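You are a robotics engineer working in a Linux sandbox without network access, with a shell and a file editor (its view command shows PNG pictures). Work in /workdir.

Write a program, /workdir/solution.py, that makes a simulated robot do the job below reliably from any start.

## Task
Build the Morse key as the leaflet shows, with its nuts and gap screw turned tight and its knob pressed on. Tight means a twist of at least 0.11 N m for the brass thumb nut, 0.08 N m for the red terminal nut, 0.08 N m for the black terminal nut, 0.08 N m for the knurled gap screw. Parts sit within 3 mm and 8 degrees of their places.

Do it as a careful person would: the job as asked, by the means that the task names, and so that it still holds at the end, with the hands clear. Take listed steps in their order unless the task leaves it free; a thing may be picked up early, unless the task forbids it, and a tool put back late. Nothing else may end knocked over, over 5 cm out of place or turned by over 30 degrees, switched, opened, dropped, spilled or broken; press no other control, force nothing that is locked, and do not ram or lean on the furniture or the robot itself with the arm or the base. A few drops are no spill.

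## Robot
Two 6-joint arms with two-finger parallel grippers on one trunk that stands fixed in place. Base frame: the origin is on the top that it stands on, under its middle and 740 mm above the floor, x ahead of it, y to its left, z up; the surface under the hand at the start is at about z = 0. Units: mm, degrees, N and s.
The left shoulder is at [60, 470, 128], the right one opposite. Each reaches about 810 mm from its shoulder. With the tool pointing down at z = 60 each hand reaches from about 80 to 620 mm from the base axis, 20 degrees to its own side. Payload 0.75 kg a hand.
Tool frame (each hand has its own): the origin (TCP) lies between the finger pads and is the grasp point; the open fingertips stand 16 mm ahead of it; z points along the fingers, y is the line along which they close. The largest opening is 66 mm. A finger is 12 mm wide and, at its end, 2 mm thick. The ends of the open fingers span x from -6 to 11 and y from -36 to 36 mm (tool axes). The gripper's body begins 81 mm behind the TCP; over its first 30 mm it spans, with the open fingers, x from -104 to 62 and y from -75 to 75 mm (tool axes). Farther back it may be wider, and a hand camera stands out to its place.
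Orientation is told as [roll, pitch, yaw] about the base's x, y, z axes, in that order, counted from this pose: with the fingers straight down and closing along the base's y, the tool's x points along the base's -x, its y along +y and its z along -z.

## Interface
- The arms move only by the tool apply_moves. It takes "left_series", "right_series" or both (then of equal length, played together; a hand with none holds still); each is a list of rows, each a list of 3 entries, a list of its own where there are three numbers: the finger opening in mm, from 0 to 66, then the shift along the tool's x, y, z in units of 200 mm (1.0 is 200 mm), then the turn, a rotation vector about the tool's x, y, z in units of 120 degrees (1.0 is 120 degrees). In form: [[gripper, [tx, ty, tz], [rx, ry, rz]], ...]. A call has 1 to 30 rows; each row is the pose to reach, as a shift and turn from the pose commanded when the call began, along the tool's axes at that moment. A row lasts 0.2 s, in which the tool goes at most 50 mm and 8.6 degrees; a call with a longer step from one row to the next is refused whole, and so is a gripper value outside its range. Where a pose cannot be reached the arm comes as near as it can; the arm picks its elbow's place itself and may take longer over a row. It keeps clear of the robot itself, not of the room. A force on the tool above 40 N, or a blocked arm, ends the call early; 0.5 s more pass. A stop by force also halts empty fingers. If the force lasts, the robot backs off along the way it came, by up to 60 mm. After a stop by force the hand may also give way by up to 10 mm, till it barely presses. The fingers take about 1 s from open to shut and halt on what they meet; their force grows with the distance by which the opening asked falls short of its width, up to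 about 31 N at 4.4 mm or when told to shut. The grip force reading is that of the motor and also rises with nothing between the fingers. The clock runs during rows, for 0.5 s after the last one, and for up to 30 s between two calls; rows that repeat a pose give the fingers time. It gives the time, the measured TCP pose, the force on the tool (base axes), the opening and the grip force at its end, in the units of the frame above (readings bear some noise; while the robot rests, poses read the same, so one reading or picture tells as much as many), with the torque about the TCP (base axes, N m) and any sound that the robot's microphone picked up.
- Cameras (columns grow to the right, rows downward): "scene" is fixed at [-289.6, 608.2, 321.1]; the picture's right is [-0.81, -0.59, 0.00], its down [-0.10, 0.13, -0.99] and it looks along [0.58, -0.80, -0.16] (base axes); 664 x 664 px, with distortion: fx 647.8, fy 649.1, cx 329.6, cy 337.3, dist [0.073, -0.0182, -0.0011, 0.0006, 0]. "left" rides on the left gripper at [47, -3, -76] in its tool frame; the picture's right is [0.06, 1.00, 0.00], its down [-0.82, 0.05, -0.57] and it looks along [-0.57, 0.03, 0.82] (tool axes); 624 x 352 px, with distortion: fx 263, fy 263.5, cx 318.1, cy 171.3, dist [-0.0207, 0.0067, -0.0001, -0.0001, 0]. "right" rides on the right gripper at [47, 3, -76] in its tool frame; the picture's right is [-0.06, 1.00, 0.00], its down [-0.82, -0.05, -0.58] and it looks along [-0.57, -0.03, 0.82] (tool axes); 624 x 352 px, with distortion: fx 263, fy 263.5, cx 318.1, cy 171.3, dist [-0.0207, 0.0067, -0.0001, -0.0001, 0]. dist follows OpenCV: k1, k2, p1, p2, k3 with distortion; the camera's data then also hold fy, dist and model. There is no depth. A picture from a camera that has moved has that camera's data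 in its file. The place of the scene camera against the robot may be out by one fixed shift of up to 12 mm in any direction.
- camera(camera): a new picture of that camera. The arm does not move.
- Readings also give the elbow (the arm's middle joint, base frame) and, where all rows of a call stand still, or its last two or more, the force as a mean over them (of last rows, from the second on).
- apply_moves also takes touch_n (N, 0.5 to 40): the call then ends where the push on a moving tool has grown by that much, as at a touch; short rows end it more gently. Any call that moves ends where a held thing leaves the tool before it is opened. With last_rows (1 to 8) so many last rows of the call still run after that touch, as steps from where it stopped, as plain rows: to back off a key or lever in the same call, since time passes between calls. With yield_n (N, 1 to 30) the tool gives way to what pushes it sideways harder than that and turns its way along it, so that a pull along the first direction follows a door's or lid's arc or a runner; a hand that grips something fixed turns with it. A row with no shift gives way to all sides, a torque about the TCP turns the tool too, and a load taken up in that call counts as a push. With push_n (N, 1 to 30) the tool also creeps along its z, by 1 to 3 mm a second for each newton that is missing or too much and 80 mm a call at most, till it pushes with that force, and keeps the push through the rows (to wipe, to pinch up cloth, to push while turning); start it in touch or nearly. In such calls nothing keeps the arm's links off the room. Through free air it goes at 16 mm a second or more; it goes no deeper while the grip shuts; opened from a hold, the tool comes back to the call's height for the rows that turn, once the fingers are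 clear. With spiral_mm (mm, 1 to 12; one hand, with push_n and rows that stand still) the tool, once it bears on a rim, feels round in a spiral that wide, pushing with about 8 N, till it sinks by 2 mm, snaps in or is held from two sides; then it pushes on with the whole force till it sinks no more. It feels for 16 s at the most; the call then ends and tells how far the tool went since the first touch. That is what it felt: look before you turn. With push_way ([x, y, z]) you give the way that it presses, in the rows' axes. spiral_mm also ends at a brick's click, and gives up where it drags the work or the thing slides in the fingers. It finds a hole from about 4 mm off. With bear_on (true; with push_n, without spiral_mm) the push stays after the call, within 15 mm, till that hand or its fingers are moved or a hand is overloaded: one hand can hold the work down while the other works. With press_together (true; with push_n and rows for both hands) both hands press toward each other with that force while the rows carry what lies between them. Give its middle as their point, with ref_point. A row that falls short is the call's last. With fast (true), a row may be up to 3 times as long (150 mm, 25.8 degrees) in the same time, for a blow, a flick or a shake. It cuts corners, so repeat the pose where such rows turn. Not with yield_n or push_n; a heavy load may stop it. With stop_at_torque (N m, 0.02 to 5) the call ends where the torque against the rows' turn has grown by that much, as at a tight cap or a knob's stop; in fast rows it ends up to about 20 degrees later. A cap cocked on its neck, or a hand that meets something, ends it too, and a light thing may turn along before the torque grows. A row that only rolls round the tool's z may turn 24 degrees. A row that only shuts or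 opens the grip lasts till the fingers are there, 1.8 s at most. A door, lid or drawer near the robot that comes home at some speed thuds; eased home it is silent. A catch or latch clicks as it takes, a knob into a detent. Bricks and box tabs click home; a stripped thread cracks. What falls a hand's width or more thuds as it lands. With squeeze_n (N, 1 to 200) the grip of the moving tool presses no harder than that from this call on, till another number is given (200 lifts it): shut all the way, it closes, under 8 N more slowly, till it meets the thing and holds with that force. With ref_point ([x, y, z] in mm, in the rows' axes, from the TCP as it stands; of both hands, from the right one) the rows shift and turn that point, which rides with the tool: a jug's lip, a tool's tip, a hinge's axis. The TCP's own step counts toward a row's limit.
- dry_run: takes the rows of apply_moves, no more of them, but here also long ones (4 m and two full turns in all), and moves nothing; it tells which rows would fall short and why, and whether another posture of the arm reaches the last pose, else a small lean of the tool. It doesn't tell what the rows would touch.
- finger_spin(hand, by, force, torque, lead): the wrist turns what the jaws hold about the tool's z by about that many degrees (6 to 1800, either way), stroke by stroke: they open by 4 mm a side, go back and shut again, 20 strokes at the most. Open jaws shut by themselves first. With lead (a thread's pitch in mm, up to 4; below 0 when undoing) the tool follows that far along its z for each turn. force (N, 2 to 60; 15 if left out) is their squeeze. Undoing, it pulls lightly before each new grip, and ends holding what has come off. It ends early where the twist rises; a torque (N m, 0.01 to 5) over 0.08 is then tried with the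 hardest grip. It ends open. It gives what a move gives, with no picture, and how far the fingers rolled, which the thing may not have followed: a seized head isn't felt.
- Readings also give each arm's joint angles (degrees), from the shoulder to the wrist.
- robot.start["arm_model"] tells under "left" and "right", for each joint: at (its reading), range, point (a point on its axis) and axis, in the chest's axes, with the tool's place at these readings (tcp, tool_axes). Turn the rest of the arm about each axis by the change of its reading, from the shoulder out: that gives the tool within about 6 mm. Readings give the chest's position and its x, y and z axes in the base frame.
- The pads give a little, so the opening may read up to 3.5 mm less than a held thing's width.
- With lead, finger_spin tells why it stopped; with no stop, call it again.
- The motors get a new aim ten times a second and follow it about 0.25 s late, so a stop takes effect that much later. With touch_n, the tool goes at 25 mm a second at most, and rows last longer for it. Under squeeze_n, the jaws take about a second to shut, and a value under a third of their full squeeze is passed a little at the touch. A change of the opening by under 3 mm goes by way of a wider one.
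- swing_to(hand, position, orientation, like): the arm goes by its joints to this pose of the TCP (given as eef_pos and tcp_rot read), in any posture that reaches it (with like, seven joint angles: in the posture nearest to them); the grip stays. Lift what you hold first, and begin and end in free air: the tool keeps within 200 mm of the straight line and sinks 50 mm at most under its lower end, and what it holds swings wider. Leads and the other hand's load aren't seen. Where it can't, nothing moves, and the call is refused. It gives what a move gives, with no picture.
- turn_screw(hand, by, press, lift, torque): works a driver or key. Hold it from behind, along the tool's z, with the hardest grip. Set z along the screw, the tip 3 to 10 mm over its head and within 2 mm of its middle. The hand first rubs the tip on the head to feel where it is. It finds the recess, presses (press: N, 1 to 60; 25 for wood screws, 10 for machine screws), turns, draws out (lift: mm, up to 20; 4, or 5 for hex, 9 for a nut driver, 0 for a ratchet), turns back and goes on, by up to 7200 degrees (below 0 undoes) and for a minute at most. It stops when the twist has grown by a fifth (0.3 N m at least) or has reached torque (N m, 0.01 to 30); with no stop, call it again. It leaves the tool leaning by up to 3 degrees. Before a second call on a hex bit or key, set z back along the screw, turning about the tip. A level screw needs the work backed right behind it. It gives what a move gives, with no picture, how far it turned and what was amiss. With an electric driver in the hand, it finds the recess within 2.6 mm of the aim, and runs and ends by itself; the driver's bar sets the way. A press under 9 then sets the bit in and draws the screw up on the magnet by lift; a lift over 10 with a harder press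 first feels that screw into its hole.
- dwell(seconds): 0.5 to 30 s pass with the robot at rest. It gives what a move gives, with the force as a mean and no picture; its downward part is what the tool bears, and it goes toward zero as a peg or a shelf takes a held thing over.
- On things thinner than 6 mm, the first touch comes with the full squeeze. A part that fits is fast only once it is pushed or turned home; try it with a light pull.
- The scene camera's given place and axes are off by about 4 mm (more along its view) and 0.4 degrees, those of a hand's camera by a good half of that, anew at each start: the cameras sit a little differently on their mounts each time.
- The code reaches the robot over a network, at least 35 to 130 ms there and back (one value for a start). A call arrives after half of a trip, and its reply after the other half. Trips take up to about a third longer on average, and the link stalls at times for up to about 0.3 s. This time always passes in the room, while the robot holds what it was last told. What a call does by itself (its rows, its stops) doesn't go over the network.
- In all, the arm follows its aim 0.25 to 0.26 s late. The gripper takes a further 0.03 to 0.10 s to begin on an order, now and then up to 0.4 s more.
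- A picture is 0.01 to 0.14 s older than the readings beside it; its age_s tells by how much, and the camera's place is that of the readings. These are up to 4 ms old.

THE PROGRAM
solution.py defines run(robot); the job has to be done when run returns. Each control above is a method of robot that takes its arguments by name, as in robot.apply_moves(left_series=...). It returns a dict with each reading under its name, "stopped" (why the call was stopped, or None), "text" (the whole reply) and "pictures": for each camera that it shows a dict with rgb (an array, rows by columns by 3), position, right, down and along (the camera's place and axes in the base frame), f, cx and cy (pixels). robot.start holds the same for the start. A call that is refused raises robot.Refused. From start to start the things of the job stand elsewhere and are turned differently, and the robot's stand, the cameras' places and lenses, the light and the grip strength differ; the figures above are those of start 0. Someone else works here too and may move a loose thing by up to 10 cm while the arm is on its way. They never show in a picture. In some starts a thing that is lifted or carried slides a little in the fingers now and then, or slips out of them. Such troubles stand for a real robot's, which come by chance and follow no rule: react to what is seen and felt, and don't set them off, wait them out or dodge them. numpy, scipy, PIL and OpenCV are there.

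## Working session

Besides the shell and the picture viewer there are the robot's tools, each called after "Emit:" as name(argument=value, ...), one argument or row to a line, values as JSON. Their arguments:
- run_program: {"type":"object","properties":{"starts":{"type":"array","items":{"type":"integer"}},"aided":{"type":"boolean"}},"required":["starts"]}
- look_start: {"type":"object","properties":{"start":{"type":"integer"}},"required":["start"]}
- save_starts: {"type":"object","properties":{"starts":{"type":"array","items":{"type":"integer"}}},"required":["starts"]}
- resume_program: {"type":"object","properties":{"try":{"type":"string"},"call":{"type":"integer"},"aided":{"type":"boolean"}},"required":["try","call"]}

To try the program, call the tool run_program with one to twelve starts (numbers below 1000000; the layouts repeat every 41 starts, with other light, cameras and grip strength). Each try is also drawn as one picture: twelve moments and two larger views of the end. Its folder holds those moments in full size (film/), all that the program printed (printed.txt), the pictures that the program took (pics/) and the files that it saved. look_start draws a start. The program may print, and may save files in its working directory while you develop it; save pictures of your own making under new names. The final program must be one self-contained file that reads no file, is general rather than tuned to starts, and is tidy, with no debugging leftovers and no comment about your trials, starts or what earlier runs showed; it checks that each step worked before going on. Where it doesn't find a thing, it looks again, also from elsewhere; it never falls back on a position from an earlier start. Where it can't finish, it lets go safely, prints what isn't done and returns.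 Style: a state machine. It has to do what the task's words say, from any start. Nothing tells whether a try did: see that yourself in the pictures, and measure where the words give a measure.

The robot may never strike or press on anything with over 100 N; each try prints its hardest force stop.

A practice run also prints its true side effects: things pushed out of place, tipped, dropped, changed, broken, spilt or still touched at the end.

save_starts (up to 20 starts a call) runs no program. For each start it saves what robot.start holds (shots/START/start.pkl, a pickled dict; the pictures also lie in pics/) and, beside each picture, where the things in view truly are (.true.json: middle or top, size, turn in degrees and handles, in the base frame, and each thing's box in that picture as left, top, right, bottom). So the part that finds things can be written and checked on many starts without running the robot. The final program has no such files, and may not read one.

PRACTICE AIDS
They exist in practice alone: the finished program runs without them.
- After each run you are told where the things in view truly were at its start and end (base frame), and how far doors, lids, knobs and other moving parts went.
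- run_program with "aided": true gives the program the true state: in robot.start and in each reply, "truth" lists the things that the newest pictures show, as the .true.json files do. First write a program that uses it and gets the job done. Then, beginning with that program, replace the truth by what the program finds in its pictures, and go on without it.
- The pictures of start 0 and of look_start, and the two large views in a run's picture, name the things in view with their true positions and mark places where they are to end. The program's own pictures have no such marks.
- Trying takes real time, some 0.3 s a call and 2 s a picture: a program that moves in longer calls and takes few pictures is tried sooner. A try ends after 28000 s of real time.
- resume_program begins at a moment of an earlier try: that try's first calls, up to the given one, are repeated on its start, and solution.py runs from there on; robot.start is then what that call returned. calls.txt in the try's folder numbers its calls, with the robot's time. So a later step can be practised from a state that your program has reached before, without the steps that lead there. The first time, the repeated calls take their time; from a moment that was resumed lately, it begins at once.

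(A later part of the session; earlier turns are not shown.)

```bash
cd /workdir; cat src/70_machine.py src/60_rig.py
```

```text
# ------------------------------------------------------------------ the state machine

class State(Enum):
    SURVEY = auto()      # sweep the table with both cameras
    CALIBRATE = auto()   # measure the base, and the arms against it
    CHART = auto()       # find the board, the obstacles and the parts in the survey
    SEEK = auto()        # look closely at the likeliest place of the next part
    GRASP = auto()       # take it
    SET_DOWN = auto()    # put it on a free spot: to stand it up, or for the other arm
    INSERT = auto()      # lower it into its place
    PRESS = auto()       # push the knob home
    CHECK = auto()       # see that it is there
    TIGHTEN = auto()     # screw it down
    NEXT = auto()        # go on to the leaflet's next part
    RECOVER = auto()     # get clear after a move that ended early
    FINISH = auto()      # let go, take the hands away and report
    DONE = auto()


class Builder:
    """Each state is a method of the same name that returns the next state."""

    MOST_STATES = 60
    MOST_SURVEYS = 5
    SQUEEZE = 15
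    SNUG, TIGHT = 0.08, 0.15

    def __init__(self, robot):
        self.refused = robot.Refused
        self.rig = Rig(robot)
        self.todo = list(STEPS)
        self.shots, self.rough_key, self.calibrated = [], None, set()
        self.sightings, self.planner = {}, None
        self.begin_step()

    def begin_step(self):
        self.states = self.surveys = self.setbacks = 0
        self.rejected = []
        self.part = self.held = None
        self.placed = self.fastened = False

    @property
    def step(self):
        return self.todo[0]

    def run(self, state=State.SURVEY):
        while state is not State.DONE:
            state = self.advance(state)

    def advance(self, state):
        self.states += 1
        if self.states > self.MOST_STATES or self.surveys > self.MOST_SURVEYS:
            state = State.FINISH
        try:
            return getattr(self, state.name.lower())()
        except (Halted, self.refused) as trouble:
            self.set_back(f"a move ended early ({trouble})")
            return State.RECOVER

    def set_back(self, reason):
        print(f"{self.step.kind.name}: {reason}")
        self.setbacks += 1
        if self.planner:
            self.planner.whim = min(0.7 * self.setbacks, 4.0)

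    def resume(self):
        """The state that goes on from where the part now is."""
        if self.planner is None:
            return State.SURVEY
        if self.placed:
            return State.CHECK
        if self.held is None:
            return State.SEEK
        direct = self.planner.worth_seating(self.rig.arm, self.step.kind, self.rig.seat(self.step), self.rig.key, inv(self.held.at))
        return State.INSERT if direct else State.SET_DOWN

    # finding

    def views(self):
        return [self.rig.view(*shot) for shot in self.shots]

    def survey(self):
        rig = self.rig
        self.shots = rig.sweep(*((190, 0), (190, 0), (240, 0), (160, 0))[self.surveys % 4])
        self.surveys += 1
        found = Grid(*TABLE_AREA).find(self.views(), plate, count=1)
        if not found:
            return State.SURVEY
        self.rough_key = shifted(found[0][1], UP * (BOARD_TOP - found[0][1][2, 3]))
        if len(self.calibrated) < 2:
            return State.CALIBRATE
        moved = offset(rig.key, self.rough_key)
        return State.CALIBRATE if norm(moved[:2]) > 15 or abs(wrap(moved[5], 180)) > 10 else State.CHART

    def calibrate(self):
        rough = self.rough_key
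        for arm in sorted(self.rig.arms, key=lambda arm: norm(rough[:3, 3] - arm.chain.shoulder)) if self.held is None else [self.rig.arm]:
            if not self.rig.calibrate(arm, rough):
                self.set_back("the base isn't where it seemed to be")
                return State.SURVEY
            self.calibrated.add(arm)
            rough = None
        return State.CHART

    def chart(self):
        rig, views = self.rig, self.views()
        rig.chart = Chart(views)
        rig.chart.raise_bodies(rig.known() + [(TRUNK, np.eye(4))])
        self.planner = Planner(rig.arms, rig.chart)
        kinds = [step.kind for step in self.todo]
        found = {kind: rig.chart.find(views, kind, rig.known()) for kind in dict.fromkeys(kinds)}
        self.sightings = share_out(found, {kind: kinds.count(kind) for kind in found})
        return self.resume()

    def seek(self):
        rig, kind = self.rig, self.step.kind
        sightings = self.sightings[kind]
        while sightings and (sightings[0][0] < 0.2 or any(norm(sightings[0][1][:2, 3] - place) < 12 for place in self.rejected)):
            sightings.pop(0)
        if not sightings:
            self.rejected.clear()
            return State.SURVEY
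        spot = sightings.pop(0)[1][:3, 3]
        arm = rig.use_nearest(spot)
        rig.travel(self.planner.vantage(arm, spot), 66)
        view = rig.look()
        self.part = self.recognise(view, spot)
        if self.part is None:
            self.set_back("not at the place where it was seen")
            self.rejected.append(spot[:2])
            return State.SEEK if self.surveys else State.SURVEY
        sightings.insert(0, (1.0, level_pose(carry(self.part.at, [0, 0, kind.middle]))))
        rig.chart.refresh(view, self.part)
        return State.GRASP

    def recognise(self, view, spot):
        """The wanted part near a spot, if the view shows it and no other missing part explains the sight better."""
        kind, known, chart = self.step.kind, self.rig.known(), self.rig.chart
        rivals = {step.kind for step in self.todo if step.kind.stuff == kind.stuff and step.kind.round and kind.round} - {kind}
        for _, sighting in Grid(spot - 60 - kind.size[0] / 2, spot + 60 + kind.size[0] / 2).find([view], kind, known, 3):
            if norm((sighting[:3, 3] - spot)[:2]) < 40:
                part = identify(view, kind, sighting, chart, known)
                if part.score > 2 and all(identify(view, rival, sighting, chart, known).score < part.score for rival in rivals):
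                    return part
        return None

    # taking and setting down

    def grasp(self):
        rig, kind = self.rig, self.step.kind
        arm, grip, opening = self.planner.picking(self.part, rig.seat(self.step), rig.key)
        if arm is None:
            self.set_back("no arm can take it there")
            self.rejected.append(self.part.at[:2, 3])
            return State.SEEK
        rig.use(arm)
        hand = self.part.at @ grip
        back = UP - 0.5 * hand[:3, 2] * [1, 1, 0]
        rig.travel(arm.over(shifted(hand, 45 * back), 0), opening)
        if not self.follow_part(rig.look()):
            return self.lose_part("it is gone")
        arm.lower_to(shifted(self.part.at @ grip, 20 * UP))
        view = rig.look()
        if not self.follow_part(view):
            return self.lose_part("it is gone")
        part, self.part = self.part, right_way_round(view, self.part, rig.known())
        if self.part is not part:
            arm.rise(50)
            return State.GRASP
        for floor in (0, BOARD_TOP) if self.part.doubt[2, 2] > 0.5 and not kind.stand else ():
            if abs(self.part.bottom - floor) < 3.5:
                self.part = self.part.grounded(floor)
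        arm.settle(shifted(self.part.at @ grip, 3 * UP), PAD, 1.0, 4)
        arm.settle(self.part.at @ grip, PAD, 0.8, 4)
        arm.shut(self.SQUEEZE)
        if abs(arm.gap - kind.width) > 3.0:
            arm.open(opening)
            return self.lose_part("the fingers didn't close on it")
        self.held = clamped(self.part, arm.hand)
        self.held = self.seen_in_hand(rig.look(self.carried()))
        arm.rise(60)
        self.sightings[kind].pop(0)
        return self.resume() if self.holding() else State.RECOVER

    def follow_part(self, view):
        seen = self.part.seen(view, self.rig.known())
        if seen.score > -4:
            self.part = seen
        return self.part is seen

    def lose_part(self, reason):
        self.set_back(reason)
        self.rig.arm.rise(60)
        return State.SEEK

    def holding(self):
        return self.held is not None and abs(self.rig.arm.gap - self.held.kind.width) < 4.0

    def carried(self):
        at = self.rig.arm.hand @ self.held.at
        return [(self.held.kind.shape_at(at), at)]

    def seen_in_hand(self, view):
        """The held part in the hand's frame as this view shows it; it may have slid in the fingers."""
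        hand = self.rig.arm.hand
        firm, slid = (Part(self.held.kind, hand @ self.held.at, turned_spread(self.held.doubt + more, hand)).seen(view, self.rig.known())
                      for more in (0, spread_of([2.5, 0, 2.5, 0, 6, 0])))
        part = slid if slid.score > max(firm.score, 0) + 4 else firm
        return Part(part.kind, inv(hand) @ part.at, self.held.doubt, part.score) if part.score > 0 else self.held

    def let_go(self, opening):
        self.held = None
        self.rig.arm.open(opening)
        self.rig.arm.rise(65)

    def set_down(self):
        rig, arm, kind = self.rig, self.rig.arm, self.step.kind
        at = self.planner.setting_down(arm, kind, inv(self.held.at))
        hand = at @ inv(self.held.at)
        rig.travel(shifted(hand, 20 * UP))
        if not self.holding():
            return State.RECOVER
        arm.bear_down(hand, self.held.at[:3, 3], arm.lead + 4)
        self.let_go(kind.width + 17)
        self.sightings[kind].insert(0, (1.0, level_pose(carry(at, [0, 0, kind.middle]))))
        return State.SEEK

    # putting in

    def goal(self, spin, height):
        """The hand's pose that has the held part over its seat, with its underside at this height over the base's foot."""
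        seat = self.rig.seat(self.step) @ level_pose((0, 0, height - self.step.seat[2]), spin)
        return seat @ inv(self.held.at)

    def height(self):
        return carry(inv(self.rig.key) @ self.rig.arm.hand, self.held.at[:3, 3])[2]

    def take_aim(self):
        view = self.rig.look(self.carried())
        if self.step.on_lever:
            self.rig.follow_lever(view, self.carried())
        self.held = self.seen_in_hand(view)

    def insert(self):
        rig, arm, step = self.rig, self.rig.arm, self.step
        spin = self.planner.seating(arm, step.kind, rig.seat(step), rig.key, inv(self.held.at))[1]
        rig.travel(self.goal(spin, step.entry + 20))
        if not self.holding():
            return State.RECOVER
        self.take_aim()
        if rig.key_quality is not None and rig.key_quality < 0.2:
            self.set_back("the base isn't where it was")
            return State.SURVEY
        arm.settle(self.goal(spin, step.entry + 8), self.held.at[:3, 3], 1.0, 4)
        self.take_aim()
        point = self.held.at[:3, 3]
        arm.settle(self.goal(spin, step.entry + 3), point, 0.5, 7)
        lead, wanted = arm.lead + 5, step.slides_to + min(3.0, 0.4 * (step.entry - step.slides_to))
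        arm.heard.clear()
        arm.bear_down(self.goal(spin, step.slides_to), point, lead)
        for radius in (1.2, 2.0, 3.0):
            if self.height() > wanted:
                arm.stir(point, radius)
                arm.bear_down(self.goal(spin, step.slides_to), point, lead + radius)
        rig.calibration.loosen_key(1.0)
        if self.height() > (step.entry + step.slides_to) / 2 + 1:
            self.set_back("it didn't go in")
            arm.rise(60)
            return State.SET_DOWN if self.setbacks % 3 == 0 else State.INSERT
        self.spin = spin
        if step.kind is knob:
            return State.PRESS
        self.placed = True
        self.let_go(release_gap(step.kind))
        return State.CHECK

    def press(self):
        arm, step = self.rig.arm, self.step
        arm.shut(200)
        lead = arm.lead + 20
        while not any("snap" in sound for sound in arm.heard) and arm.lead < lead and self.height() > step.seat[2] - 4:
            arm.trim(self.goal(self.spin, step.seat[2]), self.held.at[:3, 3], 2.0, 0.6)
        self.placed, self.fastened = True, any("snap" in sound for sound in arm.heard)
        self.let_go(release_gap(step.kind))
        return State.CHECK

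    def check(self):
        rig, step = self.rig, self.step
        view = rig.look()
        height = step.seat[2] if self.fastened else step.slides_to
        expected = shifted(rig.seat(step), UP * (height - step.seat[2]))
        self.part = Part(step.kind, expected, spread_of([1.5, 1.5, 2, 3, 3, 0.1 if step.kind.round else 2])).seen(view, rig.known())
        if step.spin_tips and not self.fastened:
            return State.TIGHTEN
        if step.kind is knob and not self.fastened:
            self.set_back("it didn't snap on")
            self.part, self.placed = Part(knob, expected, spread_of([1, 1, 1, 0.5, 0.5, 0.1])), False
            self.sightings[knob].insert(0, (1.0, expected))
            return State.GRASP
        rig.built[step] = inv(rig.key) @ rig.seat(step)
        rig.follow_lever(view)
        return State.NEXT

    # screwing down

    def astride(self, yaw, tips):
        """The upright hand on the seat's axis, with its fingertips at this height over the base's foot."""
        return pose(self.rig.seat(self.step)[:3, 3] + UP * (tips - self.step.seat[2]) + TIP, hand_axes(yaw))

    def tighten(self):
        rig, step = self.rig, self.step
        place = rig.seat(step)[:3, 3]
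        arm = rig.use_nearest(place)
        opening = release_gap(step.kind)
        rig.travel(arm.over(self.astride(heading(rig.key[:3, 3] - place), step.spin_tips + 40), 0), opening)
        view = rig.look()
        if step.on_lever:
            rig.follow_lever(view)
        snug = False
        for _ in range(14):
            arm.roll(-30 if snug else -150)
            yaw = heading(-arm.hand[:3, 0])
            too_high = -arm.miss(self.astride(yaw, step.spin_tips), TIP)[2]
            if too_high < -3:
                arm.rise(45)
            if not -3 <= too_high < 12:
                arm.lower_to(self.astride(yaw, step.spin_tips + 14))
                arm.settle(self.astride(yaw, step.spin_tips + 3), TIP, 1.0, 4)
            arm.settle(self.astride(yaw, step.spin_tips), TIP, 0.6, 5)
            arm.shut(200)
            if abs(arm.gap - step.kind.width) > 4:
                self.set_back("it isn't between the fingers")
                break
            self.fastened = snug and arm.roll(30, 3.0, stop_at_torque=self.TIGHT)
            if self.fastened:
                break
            snug = arm.roll(150, stop_at_torque=self.SNUG)
            arm.open(opening)
        rig.calibration.loosen_key(1.5)
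        self.let_go(opening)
        return State.CHECK

    # going on and giving up

    def next(self):
        print(f"{self.todo.pop(0).kind.name}: done")
        self.rig.chart.raise_bodies(self.rig.known() + [(TRUNK, np.eye(4))])
        self.planner.whim = 0.0
        self.begin_step()
        return State.SEEK if self.todo else State.FINISH

    def recover(self):
        arm = self.rig.arm
        if self.held is not None:
            arm.shut(self.SQUEEZE)
            if not self.holding():
                self.set_back("it has left the fingers")
                self.held = None
                self.sightings[self.step.kind] = []
        if self.held is None and arm.opening == 0:
            arm.open(release_gap(self.step.kind))
        arm.rise(60)
        for other in self.rig.arms:
            if other.adrift:
                other.resync()
        return self.resume()

    def finish(self):
        try:
            if self.holding():
                self.set_down()
            elif self.rig.arm.opening == 0:
                self.let_go(45)
            for arm in sorted(self.rig.arms, key=lambda arm: arm is not self.rig.arm):
                self.rig.park(arm)
        except (Halted, self.refused) as trouble:
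            print(f"The hands couldn't be taken away: {trouble}")
        print("Not done: " + ", ".join(step.kind.name for step in self.todo) if self.todo else "The Morse key is built.")
        return State.DONE


def run(robot):
    Builder(robot).run()


# ------------------------------------------------------------------ the robot and what it knows

SWEEP = ((200, 20), (250, 10), (300, 2), (350, -7), (400, -16))
TRAVEL_HEIGHT = 140.0


def board_pixels(rgb):
    colours = rgb[::3, ::3].reshape(-1, 3).astype(float)
    light, red, yellow = tone(colours).T
    return colours[(light > 5.0) & (red < -0.05) & (red > -0.17) & (np.abs(yellow - 0.04) < 0.06)]


class Rig:
    """Both arms with their cameras, and the key as far as it is built."""

    def __init__(self, robot):
        start, sides = robot.start, ("left", "right")
        mounts = {side: inv(read_tool(start, side)) @ read_camera(start["pictures"][side]) for side in sides}
        self.calibration = Calibration({side: Chain(start, side) for side in sides}, mounts)
        self.arms = [Arm(robot, side, self.calibration) for side in sides]
        self.parked = set()
        self.chart = None
        self.built = {}
        self.key_quality = 0.0

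    @property
    def key(self):
        return self.calibration.key()

    def known(self, without=None):
        """The key's base and the parts on it as (shape, pose) pairs."""
        return [(BASE, self.key)] + [(step.kind.shape, self.key @ at) for step, at in self.built.items() if step.kind is not without]

    # moving

    def travel(self, hand, gap=None):
        """Take the working hand to a pose by way of a height at which it clears everything."""
        arm = self.arm
        ends = []
        for end in (arm.hand, hand):
            dip = self.chart.depths(outline_of(end, 66))[2] if self.chart else 0
            ends.append(arm.over(end, max(TRAVEL_HEIGHT, end[2, 3] + min(dip, 100))))
        if gap is not None:
            arm.opening = float(min(gap, 66))
        arm.lower_to(*ends, hand)

    def park(self, arm):
        if arm not in self.parked:
            place = arm.chain.shoulder * [1, 0.75, 1] + [280, 0, 140]
            arm.move(arm.over(arm.hand, 200), pose(place, hand_axes(0)))
            self.parked.add(arm)

    def use(self, arm):
        """Make this the working arm, with the other out of its way."""
        for other in self.arms:
            if other is not arm:
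                self.arm = other
                self.park(other)
        self.arm = arm
        self.parked.discard(arm)
        return arm

    def use_nearest(self, place):
        return self.use(min(self.arms, key=lambda arm: norm((place - arm.chain.shoulder)[:2]) - 40 * (arm is self.arm)))

    # looking

    def view(self, arm, picture, angles, gap):
        tool = inv(self.calibration.mount(arm.side))
        return View(picture, self.calibration.camera(arm.side, angles), [(shape, tool) for shape in finger_pair(gap)])

    def sweep(self, aside, yaw):
        """Pictures of the whole table, with all that view() needs to place them."""
        self.parked.clear()
        arms, shots = sorted(self.arms, key=lambda arm: abs(arm.hand[1, 3])), []
        stations = {arm: [pose((x, aside * np.sign(arm.chain.shoulder[1]), 230), hand_axes(yaw, pitch)) for x, pitch in SWEEP] for arm in arms}
        for arm in arms:
            arm.opening = 66.0 if arm.opening else 0.0
            arm.move(arm.over(arm.hand, 200), stations[arm][0])
        for arm in arms:
            own = []
            for station in stations[arm]:
                arm.move(station)
                own.append((arm.snap(), arm.angles, arm.gap))
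            green = np.vstack([board_pixels(shot["rgb"]) for shot, _, _ in own])
            if len(green) > 200:
                arm.balance = BOARD_COLOUR / np.median(green, axis=0)
            shots += [(arm, Picture(shot, arm.balance), angles, gap) for shot, angles, gap in own]
        return shots

    def picture(self):
        return Picture(self.arm.snap(), self.arm.balance)

    def learn_fingers(self, picture):
        """The fingers in a picture tell how the camera sits on the hand."""
        def predict(state):
            return inv(self.calibration.mount(self.arm.side, state))

        tool, spread = self.calibration.expect(self.arm.side, predict)
        wedges, roots = finger_pair(self.arm.gap)
        fit = Fit(picture, wedges, tool, spread, [(roots, tool)], lambda points: points[:, 2] > -22)
        if fit.quality > 0.4:
            self.calibration.learn(self.arm.side, predict, fit)

    def key_in_camera(self, state):
        return inv(self.calibration.camera(self.arm.side, self.arm.angles, state)) @ self.calibration.key(state)

    def fit_key(self, picture, carried=(), slid=0.0):
        view = self.view(self.arm, picture, self.arm.angles, self.arm.gap)
        at, spread = self.calibration.expect(self.arm.side, self.key_in_camera)
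        spread = spread + spread_of(slid * np.array([1, 1, 0, 0, 0, 0.6]), at[:3, :3])
        return Fit(picture, BASE, at, spread, view.fingers + view.framed(self.known()[1:] + list(carried)))

    def learn_key(self, picture, carried=()):
        """The base in a picture tells where it stands and where the hand truly is."""
        fit = self.fit_key(picture, carried)
        for slid in (4.0, 12.0) if fit.length > 500 else ():
            if fit.quality < 0.4:
                moved = self.fit_key(picture, carried, slid)
                if moved.quality > max(0.4, 1.4 * fit.quality):
                    fit = moved
                    self.calibration.loosen_key(slid)
        self.key_quality = fit.quality if fit.length > 200 else None
        if fit.length > 200 and fit.quality > 0.33:
            self.calibration.learn(self.arm.side, self.key_in_camera, fit)

    def look(self, carried=()):
        picture = self.picture()
        self.learn_key(picture, carried)
        return self.view(self.arm, picture, self.arm.angles, self.arm.gap)

    def calibrate(self, arm, rough):
        """Look at the base with three turns of the wrist; tells whether it was seen. A rough pose may be end for end."""
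        middle = (self.key if rough is None else rough)[:3, 3]
        self.use(arm)
        qualities = []
        for aside, height, gap in ((-55, 180, 66), (25, 150, 30), (-115, 130, 30)):
            yaw = heading(middle - arm.chain.shoulder) - aside * np.sign(arm.chain.shoulder[1])
            arm.opening = float(gap) if arm.opening else 0.0
            arm.move(arm.over(pose(middle + height * UP - 15 * turn([0, 0, yaw])[:, 0], hand_axes(yaw)), 0))
            picture = self.picture()
            self.learn_fingers(picture)
            if rough is not None:
                self.calibration.place_key(max((rough, rough @ level_pose((0, 0, 0), 180)), key=lambda key: self.try_key(picture, key)))
                rough = None
            self.learn_key(picture)
            qualities.append(self.key_quality or 0)
        return np.median(qualities) > 0.33

    def try_key(self, picture, key):
        self.calibration.place_key(key)
        return self.fit_key(picture).score

    def seat(self, step):
        """The pose in which a part ends. The lever has play, so its hole and its pin are taken as last seen."""
        place = np.array(step.seat, float)
        for other, at in self.built.items():
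            if step.on_lever and other.kind is lever:
                place[:2] = carry(at, place - other.seat)[:2]
        return self.key @ level_pose(place, step.yaw)

    def follow_lever(self, view, carried=()):
        for step in self.built:
            if step.kind is lever:
                fit = view.fit(LEVER, self.seat(step), spread_of([0.4, 0.8, 0.4, 0.7, 0.7, 1.5], self.key), self.known(lever) + list(carried))
                if fit.quality > 0.25 and fit.length > 200:
                    self.built[step] = inv(self.key) @ fit.place
```

```bash
cd /workdir; cat src/00_head.py src/10_geom.py src/20_shapes.py src/25_models.py src/27_kinds.py src/28_palette.py
```

```text
"""Build the Morse key of the leaflet with two soft arms and their hand cameras."""

from dataclasses import dataclass
from enum import Enum, auto
from functools import cached_property, lru_cache

import cv2
import numpy as np
from scipy.spatial import ConvexHull
from scipy.spatial.transform import Rotation


# ------------------------------------------------------------------ geometry

DOWN = np.diag([-1.0, 1.0, -1.0])
UP = np.array([0.0, 0.0, 1.0])


def turn(vector):
    """The rotation matrix of a rotation vector in degrees."""
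    return cv2.Rodrigues(np.radians(np.array(vector, float)))[0]


def turn_vector(matrix):
    return Rotation.from_matrix(matrix[:3, :3]).as_rotvec(degrees=True)


def pose(place=(0, 0, 0), axes=None):
    frame = np.eye(4)
    frame[:3, 3] = place
    if axes is not None:
        frame[:3, :3] = axes
    return frame


def level_pose(place, yaw=0.0):
    return pose(place, turn([0, 0, yaw]))


def hand_axes(yaw, pitch=0.0):
    """Tool axes with the fingers down; a negative pitch points them away from the camera's side."""
    return turn([0, 0, yaw]) @ turn([0, pitch, 0]) @ DOWN


def inv(frame):
    return pose(-frame[:3, :3].T @ frame[:3, 3], frame[:3, :3].T)


def carry(frame, points):
    return np.asarray(points, float) @ frame[:3, :3].T + frame[:3, 3]


def unit(vector):
    vector = np.asarray(vector, float)
    return vector / np.maximum(np.linalg.norm(vector, axis=-1, keepdims=True), 1e-9)


def norm(vector):
    return float(np.linalg.norm(vector))


def wrap(angle, period=360.0):
    return (angle + period / 2) % period - period / 2


def heading(vector):
    return float(np.degrees(np.arctan2(vector[1], vector[0])))


def angle_between(a, b):
    return float(np.degrees(np.arccos(np.clip(unit(a) @ unit(b), -1, 1))))


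def swing(a, b):
    """The smallest rotation that takes direction a to direction b."""
    axis = np.cross(a, b)
    if norm(axis) < 1e-9:
        axis = np.cross(a, [0.6, 0.8, 0.0])
    return turn(unit(axis) * angle_between(a, b))


def offset(a, b):
    """The shift (mm) and turn (degrees) from pose a to pose b, in the axes both are given in."""
    return np.concatenate([b[:3, 3] - a[:3, 3], turn_vector(b[:3, :3] @ a[:3, :3].T)])


def nudged(frame, change):
    return pose(frame[:3, 3] + change[:3], turn(change[3:]) @ frame[:3, :3])


def shifted(frame, shift):
    return pose(frame[:3, 3] + shift, frame[:3, :3])


def between(a, b, share):
    return nudged(a, offset(a, b) * share)


def spread_of(sigmas, axes=np.eye(3)):
    """The covariance of a pose whose three shifts and three turns are uncertain along the given axes."""
    return turned_spread(np.diag(np.square(np.array(sigmas, float))), axes)


def turned_spread(spread, axes):
    both = np.kron(np.eye(2), axes[:3, :3])
    return both @ spread @ both.T


# ------------------------------------------------------------------ shapes

GREEN, TABLE, BLACK, BRASS, RED, STEEL, BLUE, WOOD, FINGER, HOLE, MIRROR = range(11)


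class Solid:
    """A convex piece: its face planes, and its edges with the two faces that meet at each."""

    def __init__(self, points, stuff, creases=True):
        self.points = np.asarray(points, float)
        self.stuff = stuff
        hull = ConvexHull(self.points)
        normals = hull.equations[:, :3]
        ends, sides = [], []
        for face, neighbours in enumerate(hull.neighbors):
            for corner, other in enumerate(neighbours):
                if other > face and normals[face] @ normals[other] < 0.9999:
                    ends.append(np.delete(hull.simplices[face], corner))
                    sides.append((normals[face], normals[other]))
        self.ends, self.sides = np.array(ends), np.array(sides)
        self.sharp = creases & (np.sum(self.sides[:, 0] * self.sides[:, 1], axis=1) < 0.3)
        self.planes = hull.equations[np.unique(hull.equations.round(4), axis=0, return_index=True)[1]]


class Shape:
    """Convex pieces that move as one."""

    def __init__(self, *solids):
        self.solids = solids
        firsts = np.cumsum([0] + [len(s.points) for s in solids])
        self.points = np.vstack([s.points for s in solids])
        self.ends = np.vstack([s.ends + first for s, first in zip(solids, firsts)])
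        self.sides = np.vstack([s.sides for s in solids])
        self.sharp = np.concatenate([s.sharp for s in solids])
        self.owner = np.concatenate([np.full(len(s.ends), i) for i, s in enumerate(solids)])
        self.planes = np.vstack([s.planes for s in solids])
        self.counts = np.array([len(s.planes) for s in solids])
        self.stuff = np.array([s.stuff for s in solids])
        self.middles = np.array([s.points.mean(axis=0) for s in solids])


def block(xs, ys, zs, stuff, corner=0.0, bevel=0.0, creases=True):
    """A box; its upright corners may be rounded and its level edges too."""
    angles = np.radians([0, 30, 60, 90] if corner else [0])
    levels = [(zs[0], 0), (zs[1], 0)]
    if bevel:
        arc = [(bevel * (1 - np.sin(a)), bevel * (1 - np.cos(a))) for a in np.radians([0, 45, 90])]
        levels = [(zs[0] + rise, inset) for rise, inset in arc] + [(zs[1] - rise, inset) for rise, inset in arc]
    points = [(x - sx * (corner - (corner - inset) * np.cos(a)), y - sy * (corner - (corner - inset) * np.sin(a)), z)
              for sx, x in zip((-1, 1), xs) for sy, y in zip((-1, 1), ys) for a in angles for z, inset in levels]
    return Solid(points, stuff, creases)


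def turned(profile, stuff, at=(0, 0), sides=24, axes=np.eye(3), creases=True):
    """A convex body of revolution from (radius, height) pairs."""
    angles = np.arange(sides) * 2 * np.pi / sides
    points = np.array([(r * np.cos(a), r * np.sin(a), z) for r, z in profile for a in angles])
    return Solid(points @ axes.T + [at[0], at[1], at[2] if len(at) > 2 else 0], stuff, creases)


def rod(radius, low, high, stuff, at=(0, 0), **more):
    return turned([(radius, low), (radius, high)], stuff, at, **more)


def post(radius, low, high, stuff, at):
    """A pin with a chamfered end."""
    return turned([(radius, low), (radius, high - 1.2), (radius - 1.2, high)], stuff, at, 12, creases=False)


def mark(radius, height, stuff=HOLE, at=(0, 0)):
    """A round patch in a level face, such as the mouth of a hole."""
    return rod(radius, height - 0.03, height + 0.03, stuff, at, sides=24, creases=False)


def finger_pair(gap):
    """Both fingers in the tool's frame: the two wedges that end in the tips, and all that they hide."""
    def level(xs, ys, z, side):
        return [(x, side * (y + gap / 2), z) for x in xs for y in ys]

    wedges, roots = [], []
    for side in (-1, 1):
        knee = level((-16.4, 17.9), (3.9, 15.0), -26, side)
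        wedges.append(Solid(level((-1.5, 8.3), (-0.2, 1.75), 15.6, side) + knee, FINGER, False))
        roots.append(Solid(knee + level((-20.8, 20.7), (4.5, 19), -38, side), FINGER, False))
        roots.append(Solid(level((-19.8, 19.7), (4.5, 18), -35, side) + level((-22.8, 25.2), (5, 21), -43, side)
                           + level((-26.8, 27.2), (6, 22), -62, side), FINGER, False))
    return Shape(*wedges), Shape(*roots)


def base_shape():
    """The key's base; x runs from the terminals to the contact ring, z up from the board."""
    solids = [block((-100, 100), (-46, 46), (2.9, 22), BLACK, 3.7, 3.5),
              rod(10.5, 22, 23.7, RED, (-84, -32), creases=False),
              rod(4.8, 22, 28.7, BRASS, (-52, 0), sides=16),
              post(3.0, 22, 30.7, BRASS, (24, 0)),
              turned([(9.75, 22), (9.75, 25.9), (8.75, 26.9)], BRASS, (56, 0), creases=False)]
    for side in (-1, 1):
        solids += [block((-28, -4), sorted((9 * side, 36.9 * side)), (22, 47.4), BRASS),
                   post(2.35, 47.4, 67, BRASS, (-16, 28 * side)),
                   rod(6.95, 23.7, 27.5, BRASS, (-84, 32 * side), sides=6, axes=turn([0, 0, 30])),
                   post(2.5, 27.5, 39.8, BRASS, (-84, 32 * side))]
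    return Shape(*solids)


BOARD_TOP, BOARD_RIM = 9.0, 4.0
TRUNK = Shape(rod(52, 0, 55, BLACK), rod(38, 0, 100, BLACK), rod(28, 0, 500, BLACK))
BASE = base_shape()
PLATE = BASE.solids[0]
SPRING = Shape(rod(6.25, 0, 13.6, BLUE, creases=False))
STUD = Shape(rod(6.5, 0, 11, MIRROR, creases=False), rod(2.5, 11, 13, STEEL, sides=12, creases=False),
             mark(6.5, 11, STEEL), mark(6.5, 0, STEEL))
LEVER = Shape(block((-73, 73), (-5.9, 5.9), (0, 9.7), BRASS, 3.5),
              block((-33, -19), (-8.2, 8.2), (0, 9.72), BRASS, creases=False),
              rod(2.5, -17.5, 17.5, STEEL, (-26, 0, 8), sides=12, axes=turn([90, 0, 0]), creases=False),
              post(3.0, 9.7, 26, STEEL, (61, 0)), mark(2.8, 9.7, at=(-62, 0)))
BRIDGE = Shape(block((-38, 38), (-12, 12), (0, 6.5), BRASS, 5), mark(2.9, 6.5, at=(28, 0)), mark(2.9, 6.5, at=(-28, 0)))
THUMB_NUT = Shape(rod(7.1, 0, 3.5, MIRROR, creases=False), rod(9.3, 3.5, 13.5, MIRROR, creases=False),
                  mark(9.3, 13.5, BRASS), mark(3.2, 13.55), mark(9.3, 3.5, BRASS), mark(7.1, 0, BRASS), mark(3.2, -0.05))
GAP_SCREW = Shape(rod(2.5, 0, 18, MIRROR, sides=12, creases=False), rod(4, 18, 21, MIRROR, sides=12, creases=False),
                  rod(8.6, 21, 31.5, MIRROR, creases=False), mark(8.6, 31.5, STEEL))
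DISC = Shape(rod(22, 0, 3.8, BLACK, sides=36, creases=False))
KNOB = Shape(rod(8.8, 0, 15.3, BLACK, creases=False),
             turned([(13.5, 15.3), (14.5, 20.8), (14.5, 21.9), (12, 25.5), (3, 28)], BLACK, creases=False))
BLACK_NUT, RED_NUT = (Shape(turned([(8.95, 0), (8.95, 12.4), (7.4, 16.8)], stuff, creases=False), mark(3.0, 0))
                      for stuff in (BLACK, RED))


@dataclass(frozen=True, eq=False)
class Kind:
    """What is known of a sort of part. Its frame has z up from its underside, and x along it if it is long."""

    name: str
    shape: Shape
    stuff: int
    size: tuple             # length and width of the patch that it shows from above
    level: float            # height of that patch over its underside
    middle: float = 0.0     # height of the middle of its widest piece
    tips: float = 0.0       # height of the fingertips when it is held upright
    width: float = 0.0      # the opening that holds it
    tilts: tuple = (0,)     # the tilts at which it can rest
    steady: float = 0.0     # a tilt from which it falls back upright
    stand: float = 0.0      # height of the supports on which it is laid out
    period: int = 15        # the turn after which it looks the same

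    @property
    def round(self):
        return self.size[0] == self.size[1]

    @cached_property
    def lying(self):
        """Its shape when it lies: polished sides mirror the floor only while they stand upright."""
        return Shape(*(Solid(solid.points, self.stuff if solid.stuff == MIRROR else solid.stuff, False)
                       for solid in self.shape.solids if solid.stuff == HOLE or np.ptp(solid.points[:, 2]) > 1))

    def shape_at(self, at):
        return self.lying if abs(at[2, 2]) < 0.6 else self.shape


spring = Kind("coil spring", SPRING, BLUE, (12, 12), 9, 6.8, 4.5, 12.1, (0, 90), 16)
stud = Kind("contact stud", STUD, STEEL, (13, 13), 11, 6.0, 5.8, 12.2, (0, 90, 180), 20)
lever = Kind("lever", LEVER, BRASS, (146, 13), 7, 5.0, 0.5, 11.6, stand=10, period=360)
bridge = Kind("bridge", BRIDGE, BRASS, (76, 24), 4, 3.3, 0.5, 23.3, stand=9, period=180)
thumb_nut = Kind("brass thumb nut", THUMB_NUT, BRASS, (19, 19), 12, 8.5, 4.5, 17.8, (0, 90, 180), 18)
gap_screw = Kind("gap screw", GAP_SCREW, STEEL, (17, 17), 30, 26.3, 22.5, 16.5, (0, 90, 180))
disc = Kind("finger disc", DISC, BLACK, (44, 44), 2, 1.9, -1.5, 43.2, stand=10)
knob = Kind("knob", KNOB, BLACK, (28, 28), 19, 20.0, 14.0, 27.5, (0, 74, 175), 10)
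black_nut = Kind("black terminal nut", BLACK_NUT, BLACK, (18, 18), 11, 7.5, 4.5, 16.8, (0, 90, 180), 20)
red_nut = Kind("red terminal nut", RED_NUT, RED, (18, 18), 11, 7.5, 4.5, 16.8, (0, 90, 180), 20)
plate = Kind("base", BASE, BLACK, (200, 92), 22, period=360)


@dataclass(frozen=True, eq=False)
class Step:
    """One part of the leaflet. Places and heights are in the frame of the key's base."""

    kind: Kind
    seat: tuple             # where its underside ends
    entry: float            # the height at which it meets its pin, ring or slot
    slides_to: float        # the height to which it slides before it is turned or pressed
    yaw: float = 0.0
    spin_tips: float = 0.0  # for a threaded part, the height of the fingertips while they turn it
    on_lever: bool = False


STEPS = (Step(spring, (24, 0, 22), 30.7, 22),
         Step(stud, (56, 0, 22.5), 26.9, 22.5),
         Step(lever, (10, 0, 36), 47.4, 36),
         Step(bridge, (-16, 0, 47.4), 67, 47.4, yaw=90),
         Step(thumb_nut, (-16, -28, 54), 67, 59, spin_tips=59.5),
         Step(thumb_nut, (-16, 28, 54), 67, 59, spin_tips=59.5),
         Step(gap_screw, (-52, 0, 28.5), 45.7, 34.4, spin_tips=53, on_lever=True),
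         Step(disc, (71, 0, 45.7), 62, 45.7, on_lever=True),
         Step(knob, (71, 0, 49.5), 62, 51, on_lever=True),
         Step(black_nut, (-84, 32, 27.5), 39.8, 32.3, spin_tips=32),
         Step(red_nut, (-84, -32, 27.5), 39.8, 32.3, spin_tips=32))

# The colours of each stuff, once the board is balanced to BOARD_COLOUR: share, middle tone and spread of the tone.
BOARD_COLOUR = np.array([84.0, 110.0, 90.0])
PALETTE = [
    (GREEN, 0.8, (5.65, -0.084, 0.023), (0.22, 0.009, 0.006)),
    (GREEN, 0.2, (5.15, -0.080, 0.025), (0.25, 0.012, 0.008)),
    (TABLE, 0.7, (6.22, 0.018, 0.049), (0.20, 0.005, 0.006)),
    (TABLE, 0.3, (5.75, 0.020, 0.057), (0.25, 0.006, 0.008)),
    (BLACK, 0.25, (4.45, -0.045, 0.028), (0.28, 0.034, 0.016)),
    (BLACK, 0.45, (4.88, 0.010, 0.020), (0.20, 0.010, 0.010)),
    (BLACK, 0.3, (5.25, 0.005, 0.007), (0.30, 0.006, 0.006)),
    (BRASS, 0.6, (5.35, 0.076, 0.259), (0.60, 0.041, 0.042)),
    (BRASS, 0.1, (6.45, 0.040, 0.200), (0.12, 0.035, 0.045)),
    (BRASS, 0.3, (5.70, 0.107, 0.266), (0.30, 0.012, 0.018)),
    (RED, 0.65, (5.42, 0.379, 0.226), (0.35, 0.045, 0.028)),
    (RED, 0.35, (5.85, 0.214, 0.122), (0.30, 0.050, 0.030)),
    (STEEL, 0.7, (5.85, 0.004, 0.019), (0.27, 0.006, 0.008)),
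    (STEEL, 0.3, (6.44, 0.001, 0.005), (0.20, 0.005, 0.009)),
    (BLUE, 0.5, (4.79, -0.074, -0.067), (0.35, 0.024, 0.036)),
    (BLUE, 0.5, (5.32, -0.059, -0.070), (0.28, 0.016, 0.022)),
    (WOOD, 1.0, (5.70, 0.072, 0.150), (0.35, 0.014, 0.018)),
    (FINGER, 1.0, (4.72, 0.002, 0.031), (0.30, 0.014, 0.013)),
    (HOLE, 1.0, (4.5, 0.02, 0.1), (0.6, 0.1, 0.15)),
]
```

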